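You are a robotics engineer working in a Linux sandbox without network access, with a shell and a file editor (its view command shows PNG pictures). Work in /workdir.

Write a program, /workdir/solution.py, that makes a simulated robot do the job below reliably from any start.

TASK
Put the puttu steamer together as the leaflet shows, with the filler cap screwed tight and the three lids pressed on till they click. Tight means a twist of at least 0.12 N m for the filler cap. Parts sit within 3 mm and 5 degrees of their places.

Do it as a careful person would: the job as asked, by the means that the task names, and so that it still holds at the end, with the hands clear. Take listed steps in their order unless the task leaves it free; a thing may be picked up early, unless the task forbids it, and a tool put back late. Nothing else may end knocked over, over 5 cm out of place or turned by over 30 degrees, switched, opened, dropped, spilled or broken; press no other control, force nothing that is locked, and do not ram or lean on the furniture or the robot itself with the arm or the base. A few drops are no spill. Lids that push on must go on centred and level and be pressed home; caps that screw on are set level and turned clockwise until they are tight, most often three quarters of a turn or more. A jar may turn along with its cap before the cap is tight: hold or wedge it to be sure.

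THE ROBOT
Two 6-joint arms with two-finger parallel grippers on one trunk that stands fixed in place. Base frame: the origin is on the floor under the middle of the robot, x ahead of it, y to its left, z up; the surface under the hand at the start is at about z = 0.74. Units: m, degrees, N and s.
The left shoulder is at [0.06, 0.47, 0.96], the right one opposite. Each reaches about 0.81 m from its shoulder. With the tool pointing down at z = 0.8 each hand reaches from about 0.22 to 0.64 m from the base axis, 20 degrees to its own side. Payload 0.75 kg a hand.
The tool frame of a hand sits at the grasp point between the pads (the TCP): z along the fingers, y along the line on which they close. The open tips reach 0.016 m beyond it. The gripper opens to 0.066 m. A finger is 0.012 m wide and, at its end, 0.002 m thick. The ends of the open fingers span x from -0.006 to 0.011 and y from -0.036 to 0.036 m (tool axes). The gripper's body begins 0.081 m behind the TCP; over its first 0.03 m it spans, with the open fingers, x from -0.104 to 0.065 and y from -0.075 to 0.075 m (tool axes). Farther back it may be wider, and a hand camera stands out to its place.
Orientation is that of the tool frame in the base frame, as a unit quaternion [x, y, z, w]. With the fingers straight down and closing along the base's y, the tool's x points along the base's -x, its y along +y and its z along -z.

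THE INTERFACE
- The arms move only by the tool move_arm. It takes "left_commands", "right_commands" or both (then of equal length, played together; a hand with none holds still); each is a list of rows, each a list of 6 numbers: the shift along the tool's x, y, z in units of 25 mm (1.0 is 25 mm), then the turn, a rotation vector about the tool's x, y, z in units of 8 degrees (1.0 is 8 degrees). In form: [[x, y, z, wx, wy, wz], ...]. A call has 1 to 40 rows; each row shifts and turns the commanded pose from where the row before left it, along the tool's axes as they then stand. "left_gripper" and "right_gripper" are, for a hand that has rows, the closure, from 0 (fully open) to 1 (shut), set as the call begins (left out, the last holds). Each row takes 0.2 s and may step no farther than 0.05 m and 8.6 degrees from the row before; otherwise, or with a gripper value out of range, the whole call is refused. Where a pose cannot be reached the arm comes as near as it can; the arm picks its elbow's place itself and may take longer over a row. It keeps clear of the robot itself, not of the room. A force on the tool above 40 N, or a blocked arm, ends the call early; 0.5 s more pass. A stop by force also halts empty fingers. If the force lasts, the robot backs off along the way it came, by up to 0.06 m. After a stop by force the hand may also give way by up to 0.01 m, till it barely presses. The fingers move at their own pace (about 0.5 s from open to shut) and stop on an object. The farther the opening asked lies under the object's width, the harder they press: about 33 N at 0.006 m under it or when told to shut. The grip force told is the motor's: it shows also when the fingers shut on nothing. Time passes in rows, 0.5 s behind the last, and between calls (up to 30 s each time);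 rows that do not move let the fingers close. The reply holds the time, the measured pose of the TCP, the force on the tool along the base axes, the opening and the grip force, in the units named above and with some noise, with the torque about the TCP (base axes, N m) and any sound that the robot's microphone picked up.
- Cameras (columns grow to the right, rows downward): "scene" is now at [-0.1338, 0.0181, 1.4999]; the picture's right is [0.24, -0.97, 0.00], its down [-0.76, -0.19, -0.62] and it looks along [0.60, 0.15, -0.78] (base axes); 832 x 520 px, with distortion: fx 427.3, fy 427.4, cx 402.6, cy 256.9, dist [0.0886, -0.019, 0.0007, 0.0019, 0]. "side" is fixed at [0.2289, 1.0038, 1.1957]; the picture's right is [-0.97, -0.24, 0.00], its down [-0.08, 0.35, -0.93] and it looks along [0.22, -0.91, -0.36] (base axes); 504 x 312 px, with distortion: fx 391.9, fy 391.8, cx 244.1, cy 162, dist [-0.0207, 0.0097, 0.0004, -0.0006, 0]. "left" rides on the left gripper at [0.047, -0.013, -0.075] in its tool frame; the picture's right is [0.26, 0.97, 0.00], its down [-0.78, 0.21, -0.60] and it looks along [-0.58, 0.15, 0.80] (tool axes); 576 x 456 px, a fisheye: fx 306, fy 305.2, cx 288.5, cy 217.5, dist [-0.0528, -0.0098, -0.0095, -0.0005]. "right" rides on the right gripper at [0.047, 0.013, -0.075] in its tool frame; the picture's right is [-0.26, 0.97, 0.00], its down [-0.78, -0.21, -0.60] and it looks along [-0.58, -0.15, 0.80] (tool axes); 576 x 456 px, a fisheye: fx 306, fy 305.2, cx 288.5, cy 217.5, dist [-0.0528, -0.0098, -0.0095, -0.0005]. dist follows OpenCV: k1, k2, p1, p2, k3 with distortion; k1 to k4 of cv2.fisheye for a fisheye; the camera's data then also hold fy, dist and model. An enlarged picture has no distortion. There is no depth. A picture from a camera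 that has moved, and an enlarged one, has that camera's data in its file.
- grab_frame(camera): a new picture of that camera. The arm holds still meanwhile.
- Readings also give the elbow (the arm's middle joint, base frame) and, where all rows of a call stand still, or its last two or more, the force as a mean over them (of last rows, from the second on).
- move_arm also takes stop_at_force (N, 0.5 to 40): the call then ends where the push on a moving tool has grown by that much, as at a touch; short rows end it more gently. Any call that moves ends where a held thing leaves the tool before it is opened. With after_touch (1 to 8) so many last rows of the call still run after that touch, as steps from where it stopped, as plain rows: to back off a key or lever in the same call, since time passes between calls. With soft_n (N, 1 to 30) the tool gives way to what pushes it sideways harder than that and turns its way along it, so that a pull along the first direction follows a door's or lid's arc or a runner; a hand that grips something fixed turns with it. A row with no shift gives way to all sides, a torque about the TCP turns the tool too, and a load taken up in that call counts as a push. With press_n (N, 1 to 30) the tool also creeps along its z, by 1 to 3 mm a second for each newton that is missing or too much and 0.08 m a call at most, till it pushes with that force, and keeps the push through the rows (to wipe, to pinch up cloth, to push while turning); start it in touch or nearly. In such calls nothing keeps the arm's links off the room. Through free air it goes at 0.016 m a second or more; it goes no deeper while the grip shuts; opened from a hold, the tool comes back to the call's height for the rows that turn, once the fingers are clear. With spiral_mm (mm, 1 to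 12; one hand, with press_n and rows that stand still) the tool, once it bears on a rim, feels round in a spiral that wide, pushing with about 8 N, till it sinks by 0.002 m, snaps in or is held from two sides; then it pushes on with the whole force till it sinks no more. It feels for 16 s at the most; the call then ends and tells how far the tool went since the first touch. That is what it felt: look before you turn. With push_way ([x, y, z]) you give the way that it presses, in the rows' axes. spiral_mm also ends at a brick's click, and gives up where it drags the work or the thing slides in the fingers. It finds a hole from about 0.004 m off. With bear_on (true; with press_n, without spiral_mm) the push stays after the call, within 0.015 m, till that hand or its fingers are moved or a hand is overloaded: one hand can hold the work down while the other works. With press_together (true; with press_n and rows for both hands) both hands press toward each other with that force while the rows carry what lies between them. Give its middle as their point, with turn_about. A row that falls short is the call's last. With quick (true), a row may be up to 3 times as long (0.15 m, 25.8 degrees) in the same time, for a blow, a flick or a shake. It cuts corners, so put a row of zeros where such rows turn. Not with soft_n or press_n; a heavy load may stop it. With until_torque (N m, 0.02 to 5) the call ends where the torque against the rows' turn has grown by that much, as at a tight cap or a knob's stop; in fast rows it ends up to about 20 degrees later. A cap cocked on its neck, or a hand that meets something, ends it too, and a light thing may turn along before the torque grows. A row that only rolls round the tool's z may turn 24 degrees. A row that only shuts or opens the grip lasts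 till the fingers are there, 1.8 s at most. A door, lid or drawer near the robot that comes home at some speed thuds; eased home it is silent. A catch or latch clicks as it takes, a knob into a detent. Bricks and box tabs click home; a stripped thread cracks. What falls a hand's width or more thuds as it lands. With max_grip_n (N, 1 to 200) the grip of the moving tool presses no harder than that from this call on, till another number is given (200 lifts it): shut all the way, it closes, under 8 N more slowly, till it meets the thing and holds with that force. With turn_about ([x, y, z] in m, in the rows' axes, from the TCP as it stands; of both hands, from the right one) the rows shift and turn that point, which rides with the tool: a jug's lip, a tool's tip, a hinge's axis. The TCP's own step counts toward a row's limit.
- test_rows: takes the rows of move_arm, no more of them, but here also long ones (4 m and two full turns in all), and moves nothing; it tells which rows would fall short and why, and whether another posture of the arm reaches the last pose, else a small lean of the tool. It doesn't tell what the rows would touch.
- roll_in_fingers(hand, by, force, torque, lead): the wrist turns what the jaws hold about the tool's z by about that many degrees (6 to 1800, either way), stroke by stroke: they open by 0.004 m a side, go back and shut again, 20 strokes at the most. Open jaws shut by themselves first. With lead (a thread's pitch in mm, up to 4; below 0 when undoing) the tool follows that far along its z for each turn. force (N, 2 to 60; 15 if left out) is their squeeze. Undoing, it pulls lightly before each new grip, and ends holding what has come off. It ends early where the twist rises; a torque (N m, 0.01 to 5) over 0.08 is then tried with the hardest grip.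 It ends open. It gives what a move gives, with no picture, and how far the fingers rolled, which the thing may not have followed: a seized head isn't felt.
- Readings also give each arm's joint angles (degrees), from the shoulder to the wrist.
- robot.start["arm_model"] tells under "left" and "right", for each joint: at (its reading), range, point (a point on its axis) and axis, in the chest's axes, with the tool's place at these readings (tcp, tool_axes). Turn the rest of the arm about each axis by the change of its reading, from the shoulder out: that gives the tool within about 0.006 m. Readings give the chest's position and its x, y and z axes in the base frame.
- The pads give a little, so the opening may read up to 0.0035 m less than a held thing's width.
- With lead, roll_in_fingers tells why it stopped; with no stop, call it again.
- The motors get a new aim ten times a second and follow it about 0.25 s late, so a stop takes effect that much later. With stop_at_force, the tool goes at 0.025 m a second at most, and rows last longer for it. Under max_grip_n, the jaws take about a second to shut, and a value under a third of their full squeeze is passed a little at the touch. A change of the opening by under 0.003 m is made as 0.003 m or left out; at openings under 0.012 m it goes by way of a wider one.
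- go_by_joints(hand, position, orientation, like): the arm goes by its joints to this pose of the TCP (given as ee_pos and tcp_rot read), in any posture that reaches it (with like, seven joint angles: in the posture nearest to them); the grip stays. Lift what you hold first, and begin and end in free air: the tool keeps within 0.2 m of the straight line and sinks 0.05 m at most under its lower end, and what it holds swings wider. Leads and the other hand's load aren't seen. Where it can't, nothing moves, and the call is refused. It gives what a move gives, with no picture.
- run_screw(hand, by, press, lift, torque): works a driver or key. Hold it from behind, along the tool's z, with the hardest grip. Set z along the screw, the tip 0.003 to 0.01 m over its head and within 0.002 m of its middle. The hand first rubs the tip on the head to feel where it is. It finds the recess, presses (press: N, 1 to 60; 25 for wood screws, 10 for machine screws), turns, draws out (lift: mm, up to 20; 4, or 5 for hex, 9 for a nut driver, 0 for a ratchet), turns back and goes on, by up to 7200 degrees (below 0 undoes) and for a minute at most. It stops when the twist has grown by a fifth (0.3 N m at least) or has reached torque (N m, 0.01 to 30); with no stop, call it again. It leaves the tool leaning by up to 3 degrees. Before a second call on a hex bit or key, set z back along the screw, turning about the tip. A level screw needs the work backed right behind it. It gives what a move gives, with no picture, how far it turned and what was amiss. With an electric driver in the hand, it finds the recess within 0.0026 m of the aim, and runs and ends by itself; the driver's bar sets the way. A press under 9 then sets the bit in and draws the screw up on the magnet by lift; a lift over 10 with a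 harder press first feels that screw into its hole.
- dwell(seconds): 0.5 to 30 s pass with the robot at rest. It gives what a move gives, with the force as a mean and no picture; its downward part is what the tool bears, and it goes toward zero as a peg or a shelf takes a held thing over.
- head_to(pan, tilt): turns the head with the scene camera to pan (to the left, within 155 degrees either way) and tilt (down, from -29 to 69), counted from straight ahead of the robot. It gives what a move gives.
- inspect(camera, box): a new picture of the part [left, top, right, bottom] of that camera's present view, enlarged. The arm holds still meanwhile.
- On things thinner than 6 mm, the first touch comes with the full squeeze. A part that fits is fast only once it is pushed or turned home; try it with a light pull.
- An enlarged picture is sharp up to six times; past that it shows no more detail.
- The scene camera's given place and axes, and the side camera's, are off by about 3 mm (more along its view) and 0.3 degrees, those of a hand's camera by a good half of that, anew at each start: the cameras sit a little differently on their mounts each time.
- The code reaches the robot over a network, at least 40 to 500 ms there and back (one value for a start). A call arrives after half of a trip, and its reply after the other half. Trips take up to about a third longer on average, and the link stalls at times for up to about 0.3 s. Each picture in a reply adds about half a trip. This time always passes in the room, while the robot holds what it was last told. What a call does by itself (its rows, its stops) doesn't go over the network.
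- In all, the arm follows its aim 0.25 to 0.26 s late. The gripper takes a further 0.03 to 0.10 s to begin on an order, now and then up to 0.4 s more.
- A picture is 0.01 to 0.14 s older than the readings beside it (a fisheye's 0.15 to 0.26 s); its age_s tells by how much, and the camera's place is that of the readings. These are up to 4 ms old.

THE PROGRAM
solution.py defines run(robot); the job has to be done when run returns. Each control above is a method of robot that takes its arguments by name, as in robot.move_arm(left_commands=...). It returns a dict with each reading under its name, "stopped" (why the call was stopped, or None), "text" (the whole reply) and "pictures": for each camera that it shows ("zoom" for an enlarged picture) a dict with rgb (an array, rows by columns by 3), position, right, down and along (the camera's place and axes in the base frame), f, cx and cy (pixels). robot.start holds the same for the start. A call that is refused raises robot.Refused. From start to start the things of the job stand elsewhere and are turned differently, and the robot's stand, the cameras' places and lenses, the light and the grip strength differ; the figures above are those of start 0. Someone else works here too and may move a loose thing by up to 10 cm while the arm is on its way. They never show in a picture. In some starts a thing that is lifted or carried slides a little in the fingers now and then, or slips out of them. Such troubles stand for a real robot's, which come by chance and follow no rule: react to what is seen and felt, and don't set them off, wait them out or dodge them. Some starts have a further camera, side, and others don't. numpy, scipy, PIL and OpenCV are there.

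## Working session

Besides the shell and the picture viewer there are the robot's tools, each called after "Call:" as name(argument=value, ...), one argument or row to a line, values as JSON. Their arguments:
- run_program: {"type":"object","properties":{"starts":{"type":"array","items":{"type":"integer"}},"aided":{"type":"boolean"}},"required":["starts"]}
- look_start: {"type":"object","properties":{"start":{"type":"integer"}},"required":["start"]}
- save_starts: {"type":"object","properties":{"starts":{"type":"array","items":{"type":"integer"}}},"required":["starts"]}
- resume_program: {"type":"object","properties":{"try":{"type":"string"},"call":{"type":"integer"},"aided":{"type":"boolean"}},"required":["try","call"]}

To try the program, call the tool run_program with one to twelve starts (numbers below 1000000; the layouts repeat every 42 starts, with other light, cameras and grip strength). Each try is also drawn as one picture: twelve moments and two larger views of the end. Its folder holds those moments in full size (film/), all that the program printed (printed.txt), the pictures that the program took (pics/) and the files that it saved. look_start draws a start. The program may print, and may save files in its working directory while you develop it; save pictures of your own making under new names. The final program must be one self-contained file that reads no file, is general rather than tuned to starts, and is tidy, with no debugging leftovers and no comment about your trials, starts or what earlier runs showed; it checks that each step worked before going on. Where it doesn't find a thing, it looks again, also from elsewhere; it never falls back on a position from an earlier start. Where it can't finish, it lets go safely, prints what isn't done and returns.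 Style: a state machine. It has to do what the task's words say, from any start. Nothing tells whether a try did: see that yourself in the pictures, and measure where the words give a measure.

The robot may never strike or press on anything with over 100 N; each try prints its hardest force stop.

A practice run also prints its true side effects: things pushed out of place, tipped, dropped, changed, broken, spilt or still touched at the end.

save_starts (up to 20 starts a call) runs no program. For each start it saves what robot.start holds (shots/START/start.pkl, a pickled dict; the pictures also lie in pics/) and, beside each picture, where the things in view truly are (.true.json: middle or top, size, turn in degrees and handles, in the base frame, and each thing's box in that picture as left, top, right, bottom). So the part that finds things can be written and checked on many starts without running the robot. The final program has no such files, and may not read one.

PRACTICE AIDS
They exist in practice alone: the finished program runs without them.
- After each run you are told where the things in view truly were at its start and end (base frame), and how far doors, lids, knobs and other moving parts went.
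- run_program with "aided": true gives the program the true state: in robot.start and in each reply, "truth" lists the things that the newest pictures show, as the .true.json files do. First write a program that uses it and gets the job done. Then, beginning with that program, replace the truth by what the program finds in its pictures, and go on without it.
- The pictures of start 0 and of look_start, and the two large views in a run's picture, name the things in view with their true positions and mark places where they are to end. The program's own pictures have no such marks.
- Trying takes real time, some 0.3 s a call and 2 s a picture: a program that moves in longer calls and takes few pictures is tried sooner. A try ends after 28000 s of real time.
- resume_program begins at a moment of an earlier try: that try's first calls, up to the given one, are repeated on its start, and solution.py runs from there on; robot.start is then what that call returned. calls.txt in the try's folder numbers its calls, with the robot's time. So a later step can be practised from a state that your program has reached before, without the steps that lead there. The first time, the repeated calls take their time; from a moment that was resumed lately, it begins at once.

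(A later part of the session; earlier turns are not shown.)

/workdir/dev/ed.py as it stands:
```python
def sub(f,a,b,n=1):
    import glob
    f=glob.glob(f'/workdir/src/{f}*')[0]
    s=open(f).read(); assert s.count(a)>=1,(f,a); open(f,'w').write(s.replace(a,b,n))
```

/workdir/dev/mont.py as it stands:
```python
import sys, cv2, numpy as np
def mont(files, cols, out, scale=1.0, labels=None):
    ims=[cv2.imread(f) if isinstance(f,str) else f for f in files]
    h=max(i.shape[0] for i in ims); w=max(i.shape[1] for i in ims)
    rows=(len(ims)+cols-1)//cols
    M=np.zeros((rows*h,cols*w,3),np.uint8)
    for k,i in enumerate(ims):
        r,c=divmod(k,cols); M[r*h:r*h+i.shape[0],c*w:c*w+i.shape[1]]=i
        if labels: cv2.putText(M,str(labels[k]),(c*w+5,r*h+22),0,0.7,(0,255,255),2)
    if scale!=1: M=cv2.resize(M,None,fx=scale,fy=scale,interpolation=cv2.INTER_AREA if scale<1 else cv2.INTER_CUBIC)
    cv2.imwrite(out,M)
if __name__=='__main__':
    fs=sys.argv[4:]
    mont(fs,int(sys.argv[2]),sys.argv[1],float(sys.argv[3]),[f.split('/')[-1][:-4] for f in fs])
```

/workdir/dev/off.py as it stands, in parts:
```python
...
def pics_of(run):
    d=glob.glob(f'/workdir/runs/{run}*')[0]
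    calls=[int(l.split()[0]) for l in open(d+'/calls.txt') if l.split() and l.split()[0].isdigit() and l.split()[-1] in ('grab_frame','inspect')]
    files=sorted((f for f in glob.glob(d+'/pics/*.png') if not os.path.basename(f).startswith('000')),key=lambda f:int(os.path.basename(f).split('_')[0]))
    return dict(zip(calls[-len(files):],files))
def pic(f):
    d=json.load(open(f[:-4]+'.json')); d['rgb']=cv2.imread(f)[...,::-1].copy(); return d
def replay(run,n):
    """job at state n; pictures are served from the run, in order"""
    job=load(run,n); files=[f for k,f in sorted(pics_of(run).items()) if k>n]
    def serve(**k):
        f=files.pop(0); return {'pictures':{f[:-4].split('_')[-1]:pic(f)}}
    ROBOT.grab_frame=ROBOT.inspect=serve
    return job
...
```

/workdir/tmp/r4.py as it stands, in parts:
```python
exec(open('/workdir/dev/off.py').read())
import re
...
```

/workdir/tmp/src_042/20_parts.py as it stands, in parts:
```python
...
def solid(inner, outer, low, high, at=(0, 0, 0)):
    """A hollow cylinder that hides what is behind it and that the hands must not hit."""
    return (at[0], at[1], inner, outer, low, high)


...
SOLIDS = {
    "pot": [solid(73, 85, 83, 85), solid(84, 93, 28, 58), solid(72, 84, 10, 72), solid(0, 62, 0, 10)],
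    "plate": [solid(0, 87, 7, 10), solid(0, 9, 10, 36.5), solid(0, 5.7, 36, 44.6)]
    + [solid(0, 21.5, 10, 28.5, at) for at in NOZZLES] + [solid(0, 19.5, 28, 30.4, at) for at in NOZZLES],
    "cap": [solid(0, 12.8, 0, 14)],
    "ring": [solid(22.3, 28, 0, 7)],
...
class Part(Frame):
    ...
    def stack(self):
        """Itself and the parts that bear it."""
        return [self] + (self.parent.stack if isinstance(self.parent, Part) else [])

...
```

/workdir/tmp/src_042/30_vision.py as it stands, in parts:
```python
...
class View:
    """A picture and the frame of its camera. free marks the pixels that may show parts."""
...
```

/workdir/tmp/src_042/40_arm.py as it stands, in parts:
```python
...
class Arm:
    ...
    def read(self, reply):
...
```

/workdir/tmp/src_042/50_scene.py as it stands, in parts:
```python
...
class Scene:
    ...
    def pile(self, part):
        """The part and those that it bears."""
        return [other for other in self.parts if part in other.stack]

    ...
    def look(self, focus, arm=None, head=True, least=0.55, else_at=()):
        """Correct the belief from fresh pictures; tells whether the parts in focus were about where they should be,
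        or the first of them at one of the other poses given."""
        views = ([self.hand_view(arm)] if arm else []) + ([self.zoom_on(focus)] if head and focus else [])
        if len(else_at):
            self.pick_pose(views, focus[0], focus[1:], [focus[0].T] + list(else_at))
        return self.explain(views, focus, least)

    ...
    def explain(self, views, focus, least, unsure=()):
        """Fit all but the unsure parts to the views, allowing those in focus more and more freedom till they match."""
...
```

```bash
cd /workdir; cat src/20_parts.py src/30_vision.py
```

```text
# ---------------------------------------------------------------- the parts (mm, from the middle of each foot)

NOZZLES, NOZZLE_TOP, PLATE_TOP = 52 * heading(np.radians([0.0, 120.0, 240.0])), 30.4, 10


def rim(r, z, at=(0, 0, 0), weight=1.0):
    """A circular edge."""
    return ("rim", r, z, z, np.array(at, float), weight)


def brow(r, z, weight=1.0):
    """The far side of a circular edge."""
    return ("brow", r, z, z, np.zeros(3), weight)


def wall(r, low, high, at=(0, 0, 0), weight=1.0):
    """The two sides of a cylinder, as seen from the eye."""
    return ("wall", r, low, high, np.array(at, float), weight)


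def solid(inner, outer, low, high, at=(0, 0, 0)):
    """A hollow cylinder that hides what is behind it and that the hands must not hit."""
    return (at[0], at[1], inner, outer, low, high)


EDGES = {
    "pot": [rim(85, 85), rim(72.6, 84.6)],
    "plate": [rim(86.9, 9.9), wall(9, 12, 35), rim(9, 36.5, weight=0.5)]
    + [edge for at in NOZZLES for edge in
       (rim(4.65, 30.5, at, 2.0), rim(19.5, 30.4, at, 0.6), rim(21.5, 28.4, at, 0.6), rim(21.5, 10.3, at, 0.4))],
    "cap": [rim(12.5, 14), wall(12.9, 1, 13), rim(12.9, 0.5, weight=0.5)],
    "ring": [rim(28, 7), rim(22.3, 6.9), rim(27.9, 0.3, weight=0.6)],
    "tube": [rim(23.4, 150, weight=1.5), wall(25, 48, 148), wall(25, 2, 42, weight=0.5), rim(28.2, 44.7, weight=0.7),
             rim(25, 0, weight=0.4)],
    "sleeve": [rim(26, 49.8, weight=1.5), rim(29.6, 48), wall(29.8, 3, 47), rim(29.8, 2.2, weight=0.6)],
    "sieve": [rim(21, 2.4, weight=1.5), wall(1.3, 10, 105, weight=0.7), wall(5.4, 111, 122), rim(5.3, 110.2),
              brow(5.4, 122.6, 1.5), rim(4.2, 124.3)],
    "lid": [rim(27, 8.6), rim(27.5, 0, weight=0.5), wall(7.9, 18, 24), rim(7.9, 17), rim(7.2, 25.2, weight=0.7)],
}
SOLIDS = {
    "pot": [solid(73, 85, 83, 85), solid(84, 93, 28, 58), solid(72, 84, 10, 72), solid(0, 62, 0, 10)],
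    "plate": [solid(0, 87, 7, 10), solid(0, 9, 10, 36.5), solid(0, 5.7, 36, 44.6)]
    + [solid(0, 21.5, 10, 28.5, at) for at in NOZZLES] + [solid(0, 19.5, 28, 30.4, at) for at in NOZZLES],
    "cap": [solid(0, 12.8, 0, 14)],
    "ring": [solid(22.3, 28, 0, 7)],
    "tube": [solid(23.2, 25, 0, 150), solid(23.2, 28.2, 42.5, 45)],
    "sleeve": [solid(26, 29.8, 0, 49)],
    "sieve": [solid(0, 21, 0, 2.5), solid(0, 1.5, 2, 110), solid(0, 5.4, 110, 124)],
    "lid": [solid(0, 27.4, 0, 8.6), solid(0, 5, 8, 17), solid(0, 7.8, 17, 25)],
}
HEIGHT = {kind: max(body[5] for body in bodies) for kind, bodies in SOLIDS.items()}
RADIUS = {kind: max(body[3] for body in bodies) for kind, bodies in SOLIDS.items()}
SKIN = {kind: np.vstack([(x, y, z) + outer * heading(np.linspace(0, 2 * np.pi, 4 + int(outer / 2), endpoint=False))
                         for x, y, _, outer, low, high in bodies
                         for z in np.linspace(low, high, 2 + int((high - low) / 15))]) * MM
        for kind, bodies in SOLIDS.items()}
COUNT = {"pot": 1, "plate": 1, "cap": 1, "ring": 3, "tube": 3, "sleeve": 3, "sieve": 3, "lid": 3}


class Part(Frame):
    """One part of the steamer."""

    def __init__(self, belief, kind):
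        super().__init__(belief)
        self.kind, self.snagged = kind, False

    def at(self, height):
        """The point on its axis at that height in mm."""
        return apply(self.T, UP * height * MM)

    @property
    def stack(self):
        """Itself and the parts that bear it."""
        return [self] + (self.parent.stack if isinstance(self.parent, Part) else [])

    @property
    def middle(self):
        return self.at(HEIGHT[self.kind] / 2)

    @property
    def extent(self):
        return np.hypot(RADIUS[self.kind], HEIGHT[self.kind] / 2) * MM

    @property
    def skin(self):
        return apply(self.T, SKIN[self.kind])

    @property
    def top(self):
        return self.skin[:, 2].max()

    def outline(self, eye, angle):
        """Points on its edges, about that angle apart for the eye, with their directions and weights."""
        T = self.T
        eye = apply(inverse(T), eye) / MM
        points, ways, weights = [], [], []
        for shape, r, low, high, at, weight in EDGES[self.kind]:
            step = angle * norm(eye - at - (low + high) / 2 * UP)
            if shape != "wall":
                out = heading(np.linspace(0, 2 * np.pi, int(np.clip(2 * np.pi * r / step, 12, 120)), endpoint=False))
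                out = out[out @ eye < r] if shape == "brow" else out
                z, way = np.full(len(out), low), np.cross(UP, out)
            else:
                dx, dy = (eye - at)[:2]
                if np.hypot(dx, dy) < 1.3 * r:
                    continue
                n = int(np.clip((high - low) / step, 3, 30))
                out = heading(np.arctan2(dy, dx) + np.arccos(r / np.hypot(dx, dy)) * np.repeat([1, -1], n))
                z, way = np.tile(np.linspace(low, high, n), 2), np.tile(UP, (2 * n, 1))
            points.append(at + r * out + z[:, None] * UP)
            ways.append(way)
            weights.append(np.full(len(z), weight))
        return apply(T, np.vstack(points) * MM), np.vstack(ways) @ T[:3, :3].T, np.hstack(weights)

    def hides(self, points, eye):
        """Which of the points it hides from the eye."""
        back = inverse(self.T)
        p = apply(back, points) / MM
        ray = apply(back, eye) / MM - p + 1e-9
        hidden = np.zeros(len(p), bool)
        for x, y, inner, outer, low, high in SOLIDS[self.kind]:
            ends = np.clip([(low + 0.7 - p[:, 2]) / ray[:, 2], (high - 0.7 - p[:, 2]) / ray[:, 2]], 0, 1)
            first, last = ends.min(0), ends.max(0)
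            q, d = p[:, :2] - (x, y), ray[:, :2]
            nearest = np.clip(-(q * d).sum(1) / (d * d).sum(1), first, last)
            near, one, other = (norm(q + t[:, None] * d) for t in (nearest, first, last))
            hidden |= (last > first) & (near < outer - 0.6) & (np.maximum(one, other) > inner + 0.6)
        return hidden

    def distance(self, points):
        """How far each point is from it (m)."""
        p = apply(inverse(self.T), points) / MM
        gaps = []
        for x, y, inner, outer, low, high in SOLIDS[self.kind]:
            r, z = np.hypot(p[..., 0] - x, p[..., 1] - y), p[..., 2]
            across, along = np.maximum(inner - r, r - outer), np.maximum(low - z, z - high)
            gaps.append(np.hypot(np.maximum(across, 0), np.maximum(along, 0)) + np.minimum(np.maximum(across, along), 0))
        return np.min(gaps, 0) * MM


# ---------------------------------------------------------------- pictures, and fitting the parts' edges to them

def camera_pose(pic):
    axes = Rotation.from_matrix(np.column_stack([pic["right"], pic["down"], pic["along"]]))
    return pose(pic["position"], axes.as_matrix())


class View:
    """A picture and the frame of its camera. free marks the pixels that may show parts."""

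    def __init__(self, pic, camera):
        self.rgb, self.camera = pic["rgb"], camera
        self.size = np.array(self.rgb.shape[1::-1])
        self.f = np.array([pic["f"], pic.get("fy", pic["f"])])
        self.centre = np.array([pic["cx"], pic["cy"]])
        self.dist, self.fisheye = pic.get("dist"), pic.get("model") == "fisheye"
        self.free = np.zeros(self.rgb.shape[:2], np.uint8)
        self.free[3:-3, 3:-3] = 1
        if self.fisheye:
            rows, cols = np.indices(self.free.shape)
            self.free[np.hypot(cols - self.centre[0], rows - self.centre[1]) > 0.96 * self.f[0]] = 0
        self.image = np.sqrt(self.rgb.astype(np.float32) + 12) * 24
        self.smooth = cv2.GaussianBlur(self.image, (0, 0), 0.7)
        self.maps = {}

    def project(self, points):
        c = apply(inverse(self.camera.T), points)
        if self.fisheye:
            r = norm(c[..., :2]) + 1e-12
            angle = np.minimum(np.arctan2(r, c[..., 2]), 1.3)
            xy = c[..., :2] * (angle * np.polyval(np.r_[self.dist[::-1], 1], angle ** 2) / r)[..., None]
        else:
            xy = c[..., :2] / np.maximum(c[..., 2:], 1e-3)
            if self.dist is not None:
                k1, k2, p1, p2, k3 = self.dist
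                x, y = np.clip(xy[..., 0], -1.8, 1.8), np.clip(xy[..., 1], -1.8, 1.8)
                r2 = x * x + y * y
                gain = 1 + r2 * (k1 + r2 * (k2 + r2 * k3))
                xy = np.stack([x * gain + 2 * p1 * x * y + p2 * (r2 + 2 * x * x),
                               y * gain + 2 * p2 * x * y + p1 * (r2 + 2 * y * y)], -1)
        return xy * self.f + self.centre

    def shows(self, uv):
        at = np.clip(np.round(uv).astype(int), 0, self.size - 1)
        return self.free[at[..., 1], at[..., 0]] > 0

    def cover(self, points, margin):
        """Rule out the part of the picture that a convex body with these corners takes up."""
        hull = cv2.convexHull(np.clip(self.project(points), -9999, 9999).astype(np.int32))
        cv2.fillConvexPoly(self.free, hull, 0)
        cv2.polylines(self.free, [hull], True, 0, 2 * margin)

    def edge_maps(self, blur):
        """For each of eight directions, how surely (0 to 255) an edge across it lies near each pixel."""
        if blur not in self.maps:
            if 0 not in self.maps:
                soft = cv2.GaussianBlur(self.image, (0, 0), 1.0)
                dx, dy = cv2.Sobel(soft, -1, 1, 0) / 8, cv2.Sobel(soft, -1, 0, 1) / 8
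                xx, yy, xy = (dx * dx).sum(2), (dy * dy).sum(2), (dx * dy).sum(2)
                way, strength = 0.5 * np.arctan2(2 * xy, xx - yy), np.hypot(xx - yy, 2 * xy)
                sure = strength / (strength + 20 + 12 * np.median(strength))
                self.maps[0] = [np.rint(255 * sure * np.cos(way - k * np.pi / 8) ** 12).astype(np.uint8) for k in range(8)]
            disc = cv2.getStructuringElement(cv2.MORPH_ELLIPSE, (2 * (blur // 2) + 1,) * 2)
            maps = np.array([cv2.GaussianBlur(cv2.dilate(m, disc), (0, 0), 0.5 * blur) for m in self.maps[0]])
            maps[:, self.free == 0] = 51
            self.maps[blur] = maps
        return self.maps[blur]

    def edges_across(self, uv, normal, reach):
        """The edges on a line across each point: offsets in pixels, and how sure each is (0 where there is none)."""
        steps = np.arange(-reach - 1.5, reach + 1.6, 0.5)
        line = steps[None, :, None] * normal[:, None]
        along = normal[:, ::-1] * (1, -1)
        colour = sum(cv2.remap(self.smooth, ((uv + k * along)[:, None] + line).astype(np.float32), None,
                               cv2.INTER_LINEAR, borderMode=cv2.BORDER_REPLICATE) for k in (-1.5, 0, 1.5)) / 3
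        slope = norm(colour[:, 4:] - colour[:, :-4])
        before, here, after = slope[:, :-2], slope[:, 1:-1], slope[:, 2:]
        peak = (here >= before) & (here > after)
        offset = steps[3:-3] + 0.25 * peak * (before - after) / np.minimum(before - 2 * here + after, -1e-6)
        return offset, peak * here ** 2 / (here ** 2 + 14 * here + 150)


class Trace:
    """The edge points of a part that a view should show, some pixels apart, and how they move with the part."""

    def __init__(self, view, part, points, ways, weights):
        self.view, self.part, self.weights = view, part, weights
        self.uv = view.project(points)
        slope = np.stack(view.project(points + 1e-5 * np.eye(3)[:, None]) - self.uv, -1) / 1e-5
        self.normal = unit((slope @ ways[..., None])[..., 0])[:, ::-1] * (1, -1)
        self.motion = np.concatenate([slope, np.cross((points - part.pos)[:, None], slope)], -1)

    def moves(self, twists):
        return (self.motion.reshape(-1, 6).astype(np.float32) @ twists.astype(np.float32)).reshape(len(self.uv), 2, -1)

    def scores(self, twists, blur):
        """How much of it lies on edges after each of the twists (in columns)."""
        moves = self.moves(twists)
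        cols, rows = (np.clip(moves[:, k] + self.uv[:, k, None] + 0.5, 0, self.view.size[k] - 1).astype(int) for k in (0, 1))
        way = np.round(np.arctan2(self.normal[:, 1], self.normal[:, 0]) * 8 / np.pi).astype(int) % 8
        return (self.weights / 255).astype(np.float32) @ self.view.edge_maps(blur)[way[:, None], rows, cols]


def traces(view, parts, others, pixels):
    """The traces of the parts in a view, without what they and the others hide."""
    eye, found = view.camera.pos, []
    for index, part in enumerate(parts):
        points, ways, weights = part.outline(eye, pixels / view.f[0])
        found.append((points, ways, weights, np.full(len(points), index)))
    columns = [np.concatenate(column) for column in zip(*found)]
    keep = view.shows(view.project(columns[0]))
    for part in list(parts) + list(others):
        keep[keep] = ~part.hides(columns[0][keep], eye)
    chosen = [keep & (columns[3] == index) for index in range(len(parts))]
    return [Trace(view, part, *(column[mine] for column in columns[:3]))
            for part, mine in zip(parts, chosen) if mine.sum() >= 4]


class Fit:
    """Corrects the belief till the edges of the parts lie on those in the views. The others only hide things."""

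    def __init__(self, views, parts, others=()):
        self.views, self.parts, self.others = views, parts, others
        self.belief = parts[0].belief
        self.start = self.belief.x.copy()
        self.root = np.linalg.cholesky(self.belief.cov + 1e-14 * np.eye(len(self.start)))
        self.u, self.cov = np.zeros(len(self.start)), np.eye(len(self.start))
        self.hits = []

    def traces(self, pixels):
        """Each trace with the twist of its part against its camera per standard deviation."""
        return [(trace, trace.part.slope_against(view.camera) @ self.root)
                for view in self.views for trace in traces(view, self.parts, self.others, pixels)]

    def move(self, step):
        self.u = self.u + step
        self.belief.x[:] = self.start + self.root @ self.u

    def search(self, rounds=7, draws=2000):
        """Find the edges roughly, anywhere within the belief's uncertainty."""
        random, lines = np.random.default_rng(0), self.traces(9)
        if not lines:
            return self
        sway = sum(slope.T @ np.einsum("pia,pib->ab", trace.motion, trace.motion) @ slope / len(trace.uv)
                   for trace, slope in lines)
        size, ways = np.linalg.eigh(sway)
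        ways = ways[:, size > 1.5][:, -14:]
        cov = 1.5 * np.eye(ways.shape[1])
        for _ in range(rounds if ways.size else 0):
            tries = np.linalg.cholesky(cov) @ random.standard_normal((len(cov), draws))
            tries[:, 0] = 0
            score, widest = -0.5 * ((tries + (self.u @ ways)[:, None]) ** 2).sum(0), 0
            for trace, slope in lines:
                twists = slope @ ways @ tries
                swept = np.median(trace.moves(twists[:, :50]).std(2))
                score += trace.scores(twists, int(np.clip(swept / 3.5, 1, 5)))
                widest = max(widest, swept)
            best = tries[:, np.argsort(-score)[:30]]
            self.move(ways @ best[:, 0])
            cov = 0.02 * (best - best[:, :1]) @ (best - best[:, :1]).T + 0.1 * cov
            if widest < 1.5:
                break
            lines = self.traces(9)
        return self

    def refine(self, widths=(3.0, 1.8, 1.2, 1.0)):
        """Lay the edges exactly."""
        for width in widths:
            lines = [(trace, slope, (trace.normal[..., None] * trace.motion).sum(1))
                     + trace.view.edges_across(trace.uv, trace.normal, np.ceil(3 * width))
                     for trace, slope in self.traces(4)]
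            step = np.zeros(len(self.u))
            for _ in range(4):
                matrix, pull, self.hits = np.eye(len(step)), -self.u, []
                for trace, slope, across, offset, sure in lines:
                    miss = offset - (across @ (slope @ step))[:, None]
                    merit = sure * np.exp(-0.5 * (miss / width) ** 2)
                    pick = np.arange(len(merit)), merit.argmax(1)
                    weighted = across.T * trace.weights * merit[pick] / (3 * width ** 2)
                    matrix += slope.T @ (weighted @ across) @ slope
                    pull = pull + slope.T @ (weighted @ offset[pick])
                    self.hits.append((trace, (sure * (abs(miss) < 1.2)).max(1) > 0.2))
                step = np.linalg.solve(matrix, pull)
            self.cov = np.linalg.inv(matrix)
            self.move(step)
        return self

    def match(self, part=None, view=None):
        """The share of the edges in sight that were found, and how many points are in sight."""
        mine = [(trace.weights, hit) for trace, hit in self.hits if part in (None, trace.part) and view in (None, trace.view)]
        if not mine:
            return 0.0, 0
        weights, hit = (np.concatenate(column) for column in zip(*mine))
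        return weights @ hit / weights.sum(), len(hit)

    def merit(self):
        return sum(trace.weights @ (hit - 0.5) for trace, hit in self.hits)

    def accept(self):
        self.move(0)
        cov = self.root @ self.cov @ self.root.T
        self.belief.cov[:] = (cov + cov.T) / 2

    def undo(self):
        self.belief.x[:] = self.start
```

```bash
cd /workdir; cat dev/off.py; cat dev/b.sh; cat dev/final.py; ls runs/042_start128/st | sort -n | tail -20; grep -n "finish" runs/042_start128/log.txt | head; 
```

```text
import sys,pickle,glob,os,time
sys.path.insert(0,'/workdir/dev')
from mont import mont
for f in sorted(glob.glob('/workdir/src/*.py')): exec(compile(open(f).read(),f,'exec'))
exec(open('/workdir/dev/tail.py').read())
class Dummy:
    n=0;t=0;Refused=RuntimeError
ROBOT=Dummy(); T0=time.time()
def note(tag,*a):
    if tag not in('state',): print(tag,*a)
Part.snagged=False
def load(run,n):
    return U(open(glob.glob(f'/workdir/runs/{run}*/st/{n}.pkl')[0],'rb')).load()[0]
import json
def pics_of(run):
    d=glob.glob(f'/workdir/runs/{run}*')[0]
    calls=[int(l.split()[0]) for l in open(d+'/calls.txt') if l.split() and l.split()[0].isdigit() and l.split()[-1] in ('grab_frame','inspect')]
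    files=sorted((f for f in glob.glob(d+'/pics/*.png') if not os.path.basename(f).startswith('000')),key=lambda f:int(os.path.basename(f).split('_')[0]))
    return dict(zip(calls[-len(files):],files))
def pic(f):
    d=json.load(open(f[:-4]+'.json')); d['rgb']=cv2.imread(f)[...,::-1].copy(); return d
def replay(run,n):
    """job at state n; pictures are served from the run, in order"""
    job=load(run,n); files=[f for k,f in sorted(pics_of(run).items()) if k>n]
    def serve(**k):
        f=files.pop(0); return {'pictures':{f[:-4].split('_')[-1]:pic(f)}}
    ROBOT.grab_frame=ROBOT.inspect=serve
    return job
_note=note
def note(tag,*a):
    if tag=='look':
        fit,focus,good,lvl=a
        mont([overlay(v,fit) for v in fit.views],2,'/workdir/tmp/m.png')
        print('look',good,lvl,' | '.join('%.2f/%d'%fit.match(None,v)+''.join(' %s %.2f/%d'%((p.kind,)+fit.match(p,v)) for p in focus) for v in fit.views))
    else: _note(tag,*a)
#!/bin/bash
# usage: b.sh 'RESUME=...' ['SKIP=...'] [extra files]
cd /workdir; printf 'RESUME=None; SKIP=()\n%s\n' "$1" > tmp/opt.py; shift; python3 dev/build.py dev/tail.py "$@" tmp/opt.py
import glob,re,ast
src=''.join(open(f).read() for f in sorted(glob.glob('/workdir/src/*.py'))).rstrip()+'\n'
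src=re.sub(r'(?m)^ +note\(.*\)\n','',src)
def sub(a,b):
    global src
    assert src.count(a)==1,a
    src=src.replace(a,b)
sub('''        self.joints, self.gap = list(mine["joint angles"]), mine["finger_gap"]
        self.force, self.torque = np.array(mine["contact_force"]), np.array(mine["ft_torque"])
''','''        self.joints, self.gap, self.torque = list(mine["joint angles"]), mine["finger_gap"], np.array(mine["ft_torque"])
''')
sub('for score, T, view in sorted(spots, key=lambda spot: -spot[0])[:500]','for _, T, view in sorted(spots, key=lambda spot: -spot[0])[:500]')
sub('''    def run(self, state=None):
        state = state or self.survey
''','''    def run(self):
        state = self.survey
''')
sub('''        self.rgb, self.camera = pic["rgb"], camera
        self.size = np.array(self.rgb.shape[1::-1])
''','''        rgb, self.camera = pic["rgb"], camera
        self.size = np.array(rgb.shape[1::-1])
''')
src=src.replace('self.rgb','rgb')
assert 'note' not in src and '.force' not in src.replace('grip.force','')
ast.parse(src); open('/workdir/solution.py','w').write(src); print(len(src.splitlines()),'lines')
865.pkl
888.pkl
994.pkl
1015.pkl
1032.pkl
1130.pkl
1151.pkl
1249.pkl
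1270.pkl
1368.pkl
1389.pkl
1406.pkl
1423.pkl
1440.pkl
1457.pkl
1474.pkl
1491.pkl
1508.pkl
1525.pkl
1542.pkl
915: 606 1223.0 state finish [] left cpu 199 wall 2491
7178:1542 3335.8 state finish [('tube', 2)] left cpu 2008 wall 7358
```

```bash
cd /workdir; n=$(grep -n "finish" runs/042_start128/log.txt | head -1 | cut -d: -f1); sed -n "$((n-30)),$((n+30))p" runs/042_start128/log.txt | cut -c1-260
```

```text
 589 1188.2 state align [('lid', 2)] left cpu 185 wall 2388
 591 1188.2 look True 0 0.82/848 lid 0.83/121 tube 0.00/0 | 0.89/1935 lid 0.85/123 tube 0.95/229 u 3.8 low:pot 0.37/118
 591 1188.2 look True 1 0.82/849 lid 0.83/123 tube 0.00/0 | 0.89/1932 lid 0.83/123 tube 0.96/228 u 2.7 low:pot 0.40/119
 591 1188.2 look True 3 0.84/851 lid 0.85/123 tube 0.00/0 | 0.89/1946 lid 0.82/123 tube 0.96/229 u 2.8 low:pot 0.52/121
 591 1188.2 seen [ 2.75 -0.78 33.38] 1.8355 [ 1.15 -0.22 -0.91  0.84  1.24  0.3 ]
 592 1202.0 followed 0.03 True [-34.96  37.96  44.85   4.41  99.49 154.29] [-0.01  0.39 -0.63 -0.02  0.08  0.21] [  1.11  20.45 -30.08  -3.42  31.95   5.42] [ 0.08  1.89 -2.83 -0.15  2.71  0.37] [ 0.13 -0.   -1.27 -0.08  0.25  0.26] [ 0.   -0.05 -0.16  0.06 -0
 593 1203.6 settle [ 1.63 -1.35 -0.11] [-0.02  0.34 -0.54] [-0.04  1.19 -0.92] [-0.    0.03 -0.06]
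 593 1203.6 state hook [('lid', 2)] left cpu 195 wall 2422
 594 1206.0 followed 0.02 False [-34.96  37.66  47.55   4.35  97.11 153.97] [-0.   -0.01 -0.17 -0.08  0.33 -0.02] [-0.01  0.05  2.14 -0.09 -2.04 -0.11] [-0.    0.01  0.25 -0.01 -0.25 -0.01] [-0.   -1.16 -0.2  -0.14  0.04 -0.2 ] [-0.    0.04 -0.3   0.05 -0.06 -
 594 1206.0 hook [-0.37 -5.72  3.49] [ 0.68 -0.11 -0.98 -0.02 -0.16 -0.05] [ 3.6 -3.2  1.1]
 595 1208.2 followed 0.02 False [-35.02  35.68  50.74   4.32  95.91 153.75] [ 0.04  0.09 -0.06 -0.08  0.27  0.06] [-0.06 -1.99  3.02 -0.11 -0.87 -0.24] [-0.01 -0.33  0.5  -0.02 -0.14 -0.04] [-0.1  -1.88 -0.1  -0.14 -0.01 -0.12] [-0.    0.04 -0.3   0.05 -0.06 -
 595 1208.2 hook [0.23 2.18 4.81] [ 0.49 -0.43  0.34 -0.1  -0.29 -0.01] [-0.2  0.3 -2.1]
 596 1211.3 followed 0.02 False [-35.76  18.03  79.73   6.66  63.07 147.93] [ 0.04  0.14 -0.36 -0.02  0.43 -0.05] [ -0.7  -17.57  28.93   2.26 -32.58  -5.76] [-0.05 -0.88  1.51  0.24 -1.86 -0.41] [-0.1  -1.45 -0.39  0.23  0.03 -0.23] [-0.    0.04 -0.3   0.05 -
 596 1211.3 hook [ 0.04  3.07 -4.61] [-0.31 -0.2  -0.63 -0.1  -0.18 -0.17] [ 1.1 -0.8 -0.7]
 597 1213.3 followed 0.02 False [-35.73  18.59  78.98   6.64  63.24 148.  ] [-0.01 -0.12 -0.12 -0.05 -0.03 -0.15] [ 0.07  0.71 -1.11 -0.05  0.6   0.01] [ 0.02  0.18 -0.28 -0.01  0.15  0.  ] [ 0.13 -0.31 -0.92  0.06  0.06 -0.19] [-0.    0.04 -0.3   0.05 -0.06 -
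 597 1213.3 hook [ 0.37  0.53 -5.68] [-0.23  0.46 -1.66  0.24  0.18 -0.13] [-0.8  0.7 -2. ]
 597 1213.3 state press [('lid', 2)] left cpu 195 wall 2451
 598 1214.7 press 6 [0.26 0.49 0.1 ] [ 1.8 -1.8  8.1] 
 599 1216.1 press 12 [ 0.03  0.76 -0.41] [ 1.6 -0.1 15.2] 
 600 1217.5 HEARD heard: snap
 600 1217.5 press 17 [-0.05  0.82 -0.74] [ 4.5 -2.1 21.2] snap
 600 1217.5 state fastened [('lid', 2)] left cpu 195 wall 2473
 600 1217.5 state release [] left cpu 195 wall 2473
 603 1221.8 followed 0.07 True [-35.58  18.25  72.85   5.83  70.05 149.04] [ 0.03  0.37 -0.38 -0.16  0.01  0.15] [ 0.   -0.61 -6.4  -0.44  6.91  1.21] [ 0.   -0.05 -1.13 -0.06  1.17  0.2 ] [ 0.03 -1.24 -1.17 -0.21  0.1   0.25] [-0.    0.04 -0.3   0.05 -0.06 -0
 604 1223.0 state check [] left cpu 196 wall 2485
 606 1223.0 look True 0 0.88/810 tube 0.00/0 | 0.87/1734 tube 0.93/159 u 2.0 low:pot 0.48/184
 606 1223.0 pose lid 0.8409 409
 606 1223.0 look True 0 0.88/964 lid 0.85/163 tube 0.00/0 | 0.87/1979 lid 0.85/246 tube 0.93/160 u 2.2 low:pot 0.48/181
 606 1223.0 CHECK lid [ 0.4  -0.26 -1.09] 0.2503
 606 1223.0 state choose [] left cpu 199 wall 2491
 606 1223.0 state finish [] left cpu 199 wall 2491
 608 1231.2 followed 0.28 True [26.89 -6.35 95.15 -3.27 88.7  62.97] [-0.02  0.18  0.31 -0.1  -0.3  -0.1 ] [ 62.55 -24.22  21.91  -9.28  18.65 -85.78] [ 3.41 -1.32  1.2  -0.51  1.02 -4.68] [ 0.12 -0.76  0.18 -0.27 -0.12 -0.24] [-0.    0.04 -0.39  0.01 -0.05 -0
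 609 1231.2 look False 0 0.65/1950 tube 0.40/26 tube 0.67/108 tube 0.45/224 u 3.3 low:pot 0.48/52,tube 0.45/224,tube 0.40/26,lid 0.39/217
 609 1231.2 look False 1 0.85/1964 tube 0.80/26 tube 0.93/108 tube 0.50/226 u 1.5 low:pot 0.56/52,tube 0.50/226
 609 1231.2 look False 3 0.85/1968 tube 0.80/28 tube 0.93/108 tube 0.50/225 u 1.5 low:pot 0.56/52,tube 0.50/225
 609 1231.2 TROUBLE the steamer doesn't look right
 609 1231.2 state review [] left cpu 204 wall 2505
 610 1231.2 look True 0 0.76/1700 plate 0.98/95 u 3.2 low:pot 0.39/109,lid 0.36/114
 617 1231.2 look False 0 0.80/2107 tube 0.46/253 u 5.6 low:pot 0.29/94,tube 0.46/253
 617 1231.2 look False 1 0.82/2112 tube 0.49/253 u 1.6 low:pot 0.36/92,tube 0.49/253
 617 1231.2 look False 3 0.83/2112 tube 0.49/253 u 1.6 low:pot 0.46/93,tube 0.49/253
 617 1231.2 lost tube [0.45 0.22 0.85] 0.662 480
 618 1231.2 fallen 0.4903 [510.93 139.6  859.69] [ 0.34 -0.    0.94] 0.0 0
 618 1231.2 fallen 0.4798 [504.11 136.64 868.88] [0.17 0.31 0.94] 0.0 6
 618 1231.2 fallen 0.4733 [504.11 136.64 868.88] [0.17 0.31 0.94] 0.0 6
 618 1231.2 fallen 0.4655 [456.69 131.81 864.5 ] [-0.67  0.16  0.72] 0.3839 119
 618 1231.2 fallen 0.4638 [554.41 203.69 881.76] [-0.56  0.32  0.77] 0.0 0
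 618 1231.2 fallen 0.4613 [480.09 229.5  867.07] [0.25 0.13 0.96] 0.7155 208
 618 1231.2 fallen 0.4571 [557.28 200.3  881.76] [-0.32 -0.56  0.77] 0.0 0
 618 1231.2 fallen 0.457 [480.09 229.5  867.07] [0.25 0.13 0.96] 0.7155 208
 618 1231.2 fallen 0.456 [438.04 216.59 865.41] [0.01 0.07 1.  ] 0.5156 225
 618 1231.2 fallen 0.4548 [483.94 230.64 851.36] [0.21 0.1  0.97] 0.5298 145
 618 1231.2 fallen 0.4527 [460.93 130.09 863.27] [-0.08 -0.02  1.  ] 0.7378 130
 618 1231.2 fallen 0.4521 [457.93 126.98 864.7 ] [-0.46 -0.4   0.79] 0.4169 128
 618 1231.2 fallen 0.4313 [444.74 219.88 857.67] [-0.19  0.07  0.98] 0.5338 199
 618 1231.2 fallen 0.4311 [561.36 202.97 875.69] [ 0.   -0.34  0.94] 0.0 0
 619 1231.2 fallen! [480.52 229.6  866.54] [0.26 0.13 0.96] 0.7163 209
 620 1231.2 fallen! [480.12 229.42 867.03] [0.25 0.13 0.96] 0.7284 208
 621 1231.2 fallen! [460.9  130.05 863.2 ] [-0.07 -0.02  1.  ] 0.7378 130
 621 1231.2 fallen 0.5303 [231.24 479.68 769.87] [ 0.04  1.   -0.07] 0.7193 137
 621 1231.2 fallen 0.5303 [213.15 485.04 810.3 ] [-0.11 -0.97  0.2 ] 0.4734 163
```

```bash
cd /workdir; cat > tmp/e1.py <<'EOF'
import sys; sys.path.insert(0,'dev')
from ed import sub
sub('20','''HEIGHT = {kind: max(body[5]''','''SHADES = {"lid": [solid(0, 25, 0, 11)]}  # hides the tube's rim even if the lid is taken to be a little low
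HEIGHT = {kind: max(body[5]''')
sub('20','''        hidden = np.zeros(len(p), bool)
        for x, y, inner, outer, low, high in SOLIDS[self.kind]:''','''        hidden = np.zeros(len(p), bool)
        for x, y, inner, outer, low, high in SOLIDS[self.kind] + SHADES.get(self.kind, []):''')
sub('50','''                    and not isinstance(part.stack[-1].parent, Arm) and not self.look([part], least=0.7 if loose else 0.55):
''','''                    and not isinstance(part.stack[-1].parent, Arm) and not self.look([part], least=0.7 if loose else 0.55) \\
                    and not any(self.look([rider], least=0.75) for rider in self.pile(part) if rider.parent is part and rider.kind != "sieve"):
''')
sub('70','''self.scene.look([self.fitted["tube", n] for n in range(3)])''','''self.scene.look([self.fitted["lid", n] for n in range(3)])''')
sub('70','''self.searches[self.step] < 3''','''self.searches[self.step] < 2''')
EOF
python3 tmp/e1.py; cat > tmp/t1.py <<'EOF'
exec(open('/workdir/dev/off.py').read())
job=replay('042_start128',606)
f=pics_of('042_start128')
print({k:v for k,v in f.items() if 604<k<620})
sc=job.scene
view=View(pic(f[609]),sc.head)
print(sc.explain([view],[job.fitted['lid',n] for n in range(3)],0.55))
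print(sc.explain([view],[job.fitted['tube',n] for n in range(3)],0.55))
EOF
time python3 tmp/t1.py; cat src/60_plan.py
```

```text
{605: '/workdir/runs/042_start128/pics/665_left.png', 606: '/workdir/runs/042_start128/pics/666_zoom.png', 609: '/workdir/runs/042_start128/pics/669_zoom.png', 610: '/workdir/runs/042_start128/pics/670_zoom.png', 611: '/workdir/runs/042_start128/pics/672_zoom.png', 612: '/workdir/runs/042_start128/pics/673_zoom.png', 613: '/workdir/runs/042_start128/pics/674_zoom.png', 614: '/workdir/runs/042_start128/pics/675_zoom.png', 615: '/workdir/runs/042_start128/pics/676_zoom.png', 616: '/workdir/runs/042_start128/pics/677_zoom.png', 617: '/workdir/runs/042_start128/pics/678_zoom.png', 618: '/workdir/runs/042_start128/pics/679_zoom.png', 619: '/workdir/runs/042_start128/pics/680_zoom.png'}
look False 0 0.65/1867 lid 0.53/195 lid 0.59/218 lid 0.34/216
look True 1 0.90/1878 lid 0.92/196 lid 0.87/218 lid 0.92/217
True
look True 0 0.90/1877 tube 0.79/27 tube 0.93/108 tube 0.93/143
True
# ---------------------------------------------------------------- planning grips and ways

# How each part is held: that point along the finger lies at that height on the part, with the tips no lower than
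# floor (mm); the opening before and the force; the leans of the tool to choose from, best first (degrees; below 0
# the camera is on the upper side, from where it sees down through the part).
Grip = namedtuple("Grip", "pad height floor width opening force leans")
GRIPS = {
    "plate": Grip(4, 27, 13, 18, 34, 40, (0, 10, -10, 20, -20)),
    "cap": Grip(8, 9.5, 2, 25.8, 42, 30, (0, -15, 15, 30, -30)),
    "ring": Grip(14, 6.9, 1.2, 5.7, 18, 200, (0, -10, 10, -20, 20, 30, -30)),
    "tube": Grip(0, 126, 100, 50, 66, 25, (-30, -38, -22, -46, 20, 30, 40, 50)),
    "sleeve": Grip(2, 28, 12, 59.6, 66, 15, (-30, -22, -38, -46, 20, 30, 40, 50)),
    "sieve": Grip(5, 118, 100, 10.8, 32, 25, (-30, -38, -46, -54, 30, 40, 50, 60)),
    "lid": Grip(8, 21, 11.5, 15.8, 34, 40, (-20, -30, 10, 20, 30, -40, 40, 50)),
}
# What fits closely is hooked on: held askew with its low side beyond the rim, drawn against that and then swung down.
# For each stage: its height over the rim, its shift toward the high side (mm) and its tilt (degrees).
HOOKS = {
    "ring": [(14, -4.5, 22), (3, -4.5, 22), (2, 1.0, 22), (-4.8, 1.0, 2)],
    "sleeve": [(16, -5, 22), (4.5, -5, 22), (4.5, 4, 22), (-8, 4, 3), (-14, 0, 0)],
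    "lid": [(16, -5, 22), (4.5, -5, 22), (4.5, 3, 22), (-4, 3, 0), (-4, 0, 0)],
}
HOVER = 0.03
RING_WALL = 25.1
Seat = namedtuple("Seat", "holder offset stroke spare within yaws")
Way = namedtuple("Way", "cost hold yaw q short")
ANY_YAW = np.radians(np.arange(0, 360, 10))


def hold_for(kind, lean):
    """The part's pose in the tool's frame when it is held with that lean."""
    grip, lean = GRIPS[kind], np.radians(lean)
    height = max(grip.height, grip.floor + (16 - grip.pad) * np.cos(lean) + 6 * abs(np.sin(lean)))
    aside = {"cap": (0, 0), "ring": (2, -RING_WALL)}.get(kind, (2, 0))  # the cap on the wrist's axis, the soft ring by its wall
    return pose(np.r_[aside, grip.pad] * MM) @ inverse(pose(UP * height * MM, spin(1, np.pi - lean)))


def fallen(part):
    return part.kind != "ring" and part.axis[2] < 0.7


def hung(part):
    """Whether it is a ring that lies round a nozzle, or so on the plate that the fingers can't come along its axis."""
    return part.kind == "ring" and isinstance(part.parent, Part) \
        and (part.snagged or norm((apply(part.parent.T, NOZZLES * MM) - part.middle)[:, :2]).min() < 0.012)


def presented(part):
    """The pose in which the fingers take a part, and the turns about its axis to choose from."""
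    if part.axis[2] > 0.98 or not hung(part):
        return part.T, ANY_YAW
    high = unit(-part.axis * (1, 1, 0))  # a hung ring is taken by its high side, and the pinch levels it
    tilt = 0.14 * (high @ unit(part.parent.pos - part.pos) > 0.2)  # away from the cap
    rot = turn(tilt * np.cross(high, UP)) @ np.column_stack([np.cross(high, UP), high, UP])
    pinched = part.middle + RING_WALL * MM * swing(UP, part.axis) @ high
    pinched[2] = max(pinched[2] - 0.002, part.parent.at(NOZZLE_TOP - 0.6 + 10 * tilt)[2])
    return pose(pinched - rot @ (0, RING_WALL, HEIGHT["ring"] / 2) * MM, rot), np.radians([0, 8, -8, 16, -16])


def holds_for(part):
    """The holds to choose from, best first. A fallen part is taken from its side, wherever it can be reached."""
    if fallen(part) and part.kind == "sieve":  # its knob lies so low that only the very tips get round it
        return [shifted(hold_for("sieve", side * lean), 7.5 * MM * UP) for lean in (74, 86, 62) for side in (-1, 1)]
    if fallen(part):
        return [hold_for(part.kind, side * lean) @ pose(UP * lower * HEIGHT[part.kind] * MM)
                for lean in (50, 66, 82) for lower in (0.16, 0, 0.4) for side in (-1, 1)]
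    return [hold_for(part.kind, lean) for lean in GRIPS[part.kind].leans]


def parted(kind, less=0):
    """The opening at which the fingers let go of a part."""
    return min(OPEN, (GRIPS[kind].width + {"ring": 24, "sieve": 7}.get(kind, 10) - less) * MM)


def bare(hold):
    """How much of a held part stands out below the fingertips (mm)."""
    return apply(inverse(hold), FINGERTIPS)[2] / MM


def strain(q):
    """A cost for postures near a limit or a singularity; infinite for those that won't do."""
    degrees = np.degrees(q)
    cost = (np.maximum(40 - degrees[..., 2], 0) / 15) ** 2 + (np.maximum(30 - degrees[..., 4], 0) / 12) ** 2 \
        + (degrees[..., 3] / 40) ** 2 + abs(degrees[..., 5]) / 2000 + (np.maximum(abs(degrees[..., 5]) - 160, 0) / 12) ** 2
    return np.where(within_range(q, 5) & (degrees[..., 2] > 15) & (degrees[..., 4] > 10), cost, np.inf)


class Planner:
    def __init__(self, scene):
        self.scene, self.failed = scene, []

    def distance(self, points, parts, most=0.03):
        """For each set of points, how near it comes to the parts."""
        least = np.full(len(points), most)
        low, high = points.min((0, 1)), points.max((0, 1))
        for part in parts:
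            middle, reach = part.middle, part.extent + most
            if norm(middle - np.clip(middle, low, high)) < reach:
                close = ((points - middle) ** 2).sum(-1) < reach ** 2
                if close.any():
                    np.minimum.at(least, np.nonzero(close)[0], part.distance(points[close]))
        return least

    def clearance(self, arm, q, gap, held=None, hold=None, met=()):
        """At each posture, how near the arm and what it holds come to other things, and the hand to what is to be met."""
        tools = arm.tool(q)
        places = arm.chain(q + arm.play(q))[0]
        forearm = places[:, 3, None] + np.linspace(0, 1, 12)[:, None] * (places[:, 2] - places[:, 3])[:, None]
        hand = apply(tools, np.vstack([finger_points(one) for one in np.atleast_1d(gap)] + [BODY_POINTS]))
        load = [apply(tools @ hold, SKIN[held.kind])] if held else []
        parts = [part for part in self.scene.parts if part is not held]
        others, touched = [part for part in parts if part not in met], [part for part in parts if part in met]
        ground = min([self.scene.board.pos[2]] + [part.skin[:, 2].min() for part in touched])
        wide = [self.distance(points, others) for points in [hand] + load] + [self.distance(forearm, parts, 0.08) - 0.045]
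        if not met:
            wide += [points[..., 2].min(1) - ground for points in [hand] + load]
        return np.min(wide, 0), np.minimum(self.distance(hand, touched), hand[..., 2].min(1) - ground + 0.002)

    def ways(self, arm, target, hold, yaws, heights, check, tries=7):
        """The best few ways to have a part, held so, at the target and at the heights above it."""
        tools = target @ pose(rot=spin(2, yaws)) @ inverse(hold)
        q = arm.solve(shifted(tools[:, None], heights[:, None] * UP))
        costs = strain(q).max(1) + np.where(abs(np.diff(q, axis=1)).max((1, 2)) < 1, 0, np.inf)
        for failed in self.failed:
            costs += 1.5 * (abs(q[:, -1] - failed).max(1) < 0.25)
        found, order = [], np.argsort(costs)
        for k in np.r_[order[::3], order[1::3], order[2::3]] if hold[2, 2] < -0.99 else order:
            if np.isfinite(costs[k]) and sum(way.cost < costs[k] + 1 for way in found) < tries:
                cost, short = check(q[k])
                if np.isfinite(cost):
                    found.append(Way(costs[k] + cost, hold, yaws[k], q[k], short))
        return sorted(found, key=lambda way: way.cost)

    def ways_to_take(self, arm, part, hold):
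        met, leeway = (part.stack + self.scene.all("cap"), 0.001) if hung(part) else (part.stack, 0)
        among_nozzles = part.kind in ("ring", "lid") and part.parent in self.scene.all("plate") and not hung(part)

        def check(q):
            wide, close = self.clearance(arm, q, GRIPS[part.kind].opening * MM, met=met)
            room = min(wide.min(), close.min()) if among_nozzles else wide.min()
            return (crowding(room) if wide.min() > 0.004 and close.min() > -leeway else np.inf), 0.0

        target, yaws = presented(part)
        return self.ways(arm, target, hold, yaws, np.array([0, 0.3, 0.6, 1]) * hover(target @ inverse(hold), part.top), check)

    def met_at(self, seat):
        """What bears a seat, and what is already on its axis."""
        bearers, at = getattr(seat.holder, "stack", [seat.holder]), seat_pose(seat)[:3, 3]
        return bearers + [part for part in self.scene.parts if norm((part.pos - at)[:2]) < 0.01]

    def hooking(self, arm, part, hold, seat, tool, margin):
        """The cost and the tool's poses of the best way to hook a part on, from where the tool holds it level on the rim."""
        level, best = tool @ hold, (np.inf, None)
        inward = unit((arm.shoulder - level[:3, 3]) * (1, 1, 0))
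        for high in [unit(tool[:3, 1] * (1, 1, 0))] if part.kind == "ring" else [inward, -inward]:
            tools = np.array([pose(level[:3, 3] + (max(up, -0.2 - bare(hold)) * UP + aside * high) * MM,
                                   turn(np.radians(tilt) * np.cross(high, UP)) @ level[:3, :3])
                              for up, aside, tilt in HOOKS[part.kind]]) @ inverse(hold)
            q = arm.solve(tools)
            if within_range(q, 1 + 4 * margin).all() and abs(q - arm.solve(tool)).max() < 0.9:
                wide = self.clearance(arm, q, GRIPS[part.kind].width * MM, part, hold, self.met_at(seat))[0].min()
                cost = min(strain(q).max(), 50) + crowding(wide)
                if wide > 0.001 + 0.003 * margin and cost < best[0]:
                    best = cost, tools
        return best

    def ways_to_seat(self, arm, part, hold, seat):
        heights = np.r_[np.arange(0, seat.stroke, 0.006 if seat.spare else 0.012), seat.stroke + np.array([0, 0.9]) * HOVER]
        if part.kind == "ring" and seat.spare:
            heights = heights[-2:]
        met, hooked = self.met_at(seat), part.kind in HOOKS and seat.holder is not self.scene.board

        def check(q):
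            wide, close = self.clearance(arm, q, parted(part.kind, 4), part, hold, met)
            stop = np.nonzero((wide < 0.004) | (close < {"sieve": 0.006, "ring": -0.002}.get(part.kind, 0.0005)))[0].max(initial=-1) + 1
            if stop == len(heights) or heights[stop] > seat.spare:
                return np.inf, 0.0
            tool = arm.tool(q[0])
            if not within_range(arm.solve(shifted(tool, UP * hover(tool, apply(tool @ hold, UP * HEIGHT[part.kind] * MM)[2]))), 3):
                return np.inf, 0.0
            hooking = self.hooking(arm, part, hold, seat, arm.tool(q[-2]), 1)[0] if hooked else 0
            return crowding(wide[stop:]).mean() + (heights[stop] - heights[0]) / 0.012 + 0.3 * hooking, heights[stop]

        return self.ways(arm, seat_pose(seat), hold, seat.yaws, heights, check)

    def transfer(self, arm, part, seat):
        """The best pair of ways to take the part and to seat it, with their cost; None if there is none."""
        best = None
        for rank, hold in enumerate(holds_for(part)):
            if best and best[0] < 0.5 * rank + 1:
                break
            takes = self.ways_to_take(arm, part, hold)
            seats = takes and self.ways_to_seat(arm, part, hold, seat._replace(yaws=ANY_YAW))
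            for take, put in itertools.product(takes, seats):
                askew = abs(wrapped(put.yaw - take.yaw - seat.yaws)).min()
                cost = 0.5 * rank + take.cost + put.cost + ((take.q[0, 5] - put.q[0, 5]) / 2) ** 2 + (askew / 0.15) ** 2
                if not best or cost < best[0]:
                    best = cost, take, put
        return best

    def viewpoints(self, arm, target, distances):
        """Postures from which a hand's camera looks down at a point."""
        def check(q):
            room = self.clearance(arm, q, OPEN)[0].min()
            return (crowding(room) if room > 0.015 else np.inf), 0.0

        for distance, lean in itertools.product(distances, np.radians([0, -20, 20, 40])):
            ways = self.ways(arm, pose(target), pose((-0.02, 0, distance), spin(1, np.pi - lean)), ANY_YAW, np.array([0, 0.01]), check)
            if ways:
                return [way.q[0] for way in ways]
        return []

    def route(self, arm, goal):
        """Postures that lead from the present one to the goal, well clear of everything, and the room at any posture."""
        hold = arm.load and inverse(arm.T) @ arm.load.T
        gaps = arm.gap if arm.load else (arm.gap, OPEN * (1 - arm.closure))  # the fingers may move on the way

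        def room(q):
            return self.clearance(arm, q, gaps, arm.load, hold)[0]

        ends = np.array([arm.q, goal])
        rooms, tips = room(ends), arm.tool(ends)[:, :3, 3]

        def toll(q):
            tools, left = arm.tool(q), room(q)
            allowed = np.minimum((rooms - 0.002 + 0.06 * norm(tools[:, None, :3, 3] - tips)).min(1), 0.018)
            upright = not arm.load or (tools @ hold)[:, 2, 2] > min(0.8, arm.load.axis[2] - 0.15)
            return np.where(upright & (left >= allowed), 1 + crowding(left - 0.01), np.inf)

        def detours(q, rises, sides):
            shifts = [spin(2, q[0]) @ (-back, aside, up) for up in rises for back in (0, 0.05, 0.11, 0.19) for aside in sides]
            found = arm.solve(shifted(arm.tool(q), np.array(shifts)))
            return found[np.isfinite(strain(found)) & (abs(found - q).max(1) < 1.8)]

        for sides in ((0,), (0, 0.04, -0.04, 0.1, -0.1)):
            nodes = np.vstack([ends] + [detours(q, (0.005, 0.025, 0.05, 0.09, 0.15, 0.23), sides) for q in ends]
                              + [detours(ends.mean(0), (0.08, 0.16, 0.24), sides)])
            way = cheapest_way(nodes[np.isfinite(toll(nodes)) | (np.arange(len(nodes)) < 2)], toll)
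            if way is not None:
                return way, room
        raise Trouble(f"no free way for the {arm.name} arm")


def cheapest_way(nodes, toll):
    """The cheapest way from the first posture to the second by way of the others; toll is a length's cost at a posture."""
    lengths = norm((nodes[:, None] - nodes) * (0.55, 0.55, 0.4, 0.15, 0.25, 0.1)) + 1e-6
    extra = 0.01 * (np.minimum(toll(nodes), 10) - 1)
    costs, checked = 1.1 * lengths + 0.06 + extra + extra[:, None], set()
    for _ in range(600):
        before = dijkstra(costs, indices=1, return_predecessors=True)[1]
        if before[0] < 0:
            break
        route = [0]
        while route[-1] != 1:
            route.append(before[route[-1]])
        unchecked = set(zip(route, route[1:])) - checked
        if not unchecked:
            return nodes[route[1:]]
        for i, j in unchecked:
            shares = (1 - np.cos(np.linspace(0, np.pi, 5 + int(lengths[i, j] / 0.012)))) / 2
            tolls = toll(nodes[i] + shares[:, None] * (nodes[j] - nodes[i]))
            costs[i, j] = costs[j, i] = 0.06 + lengths[i, j] * np.diff(shares) @ (tolls[1:] + tolls[:-1]) / 2
            checked |= {(i, j), (j, i)}
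    return None


def hover(tool, top):
    """How far a tool has to rise from its grip for the fingertips to be well above that height."""
    return max(1.2 * HOVER, top + 0.04 - tool[2, 3])


def crowding(room):
    return (np.maximum(0.02 - room, 0) / 0.008) ** 2


def seat_pose(seat):
    return seat.holder.T @ pose(np.asarray(seat.offset) * MM)


real	0m2.676s
user	0m5.002s
sys	0m0.048s
```

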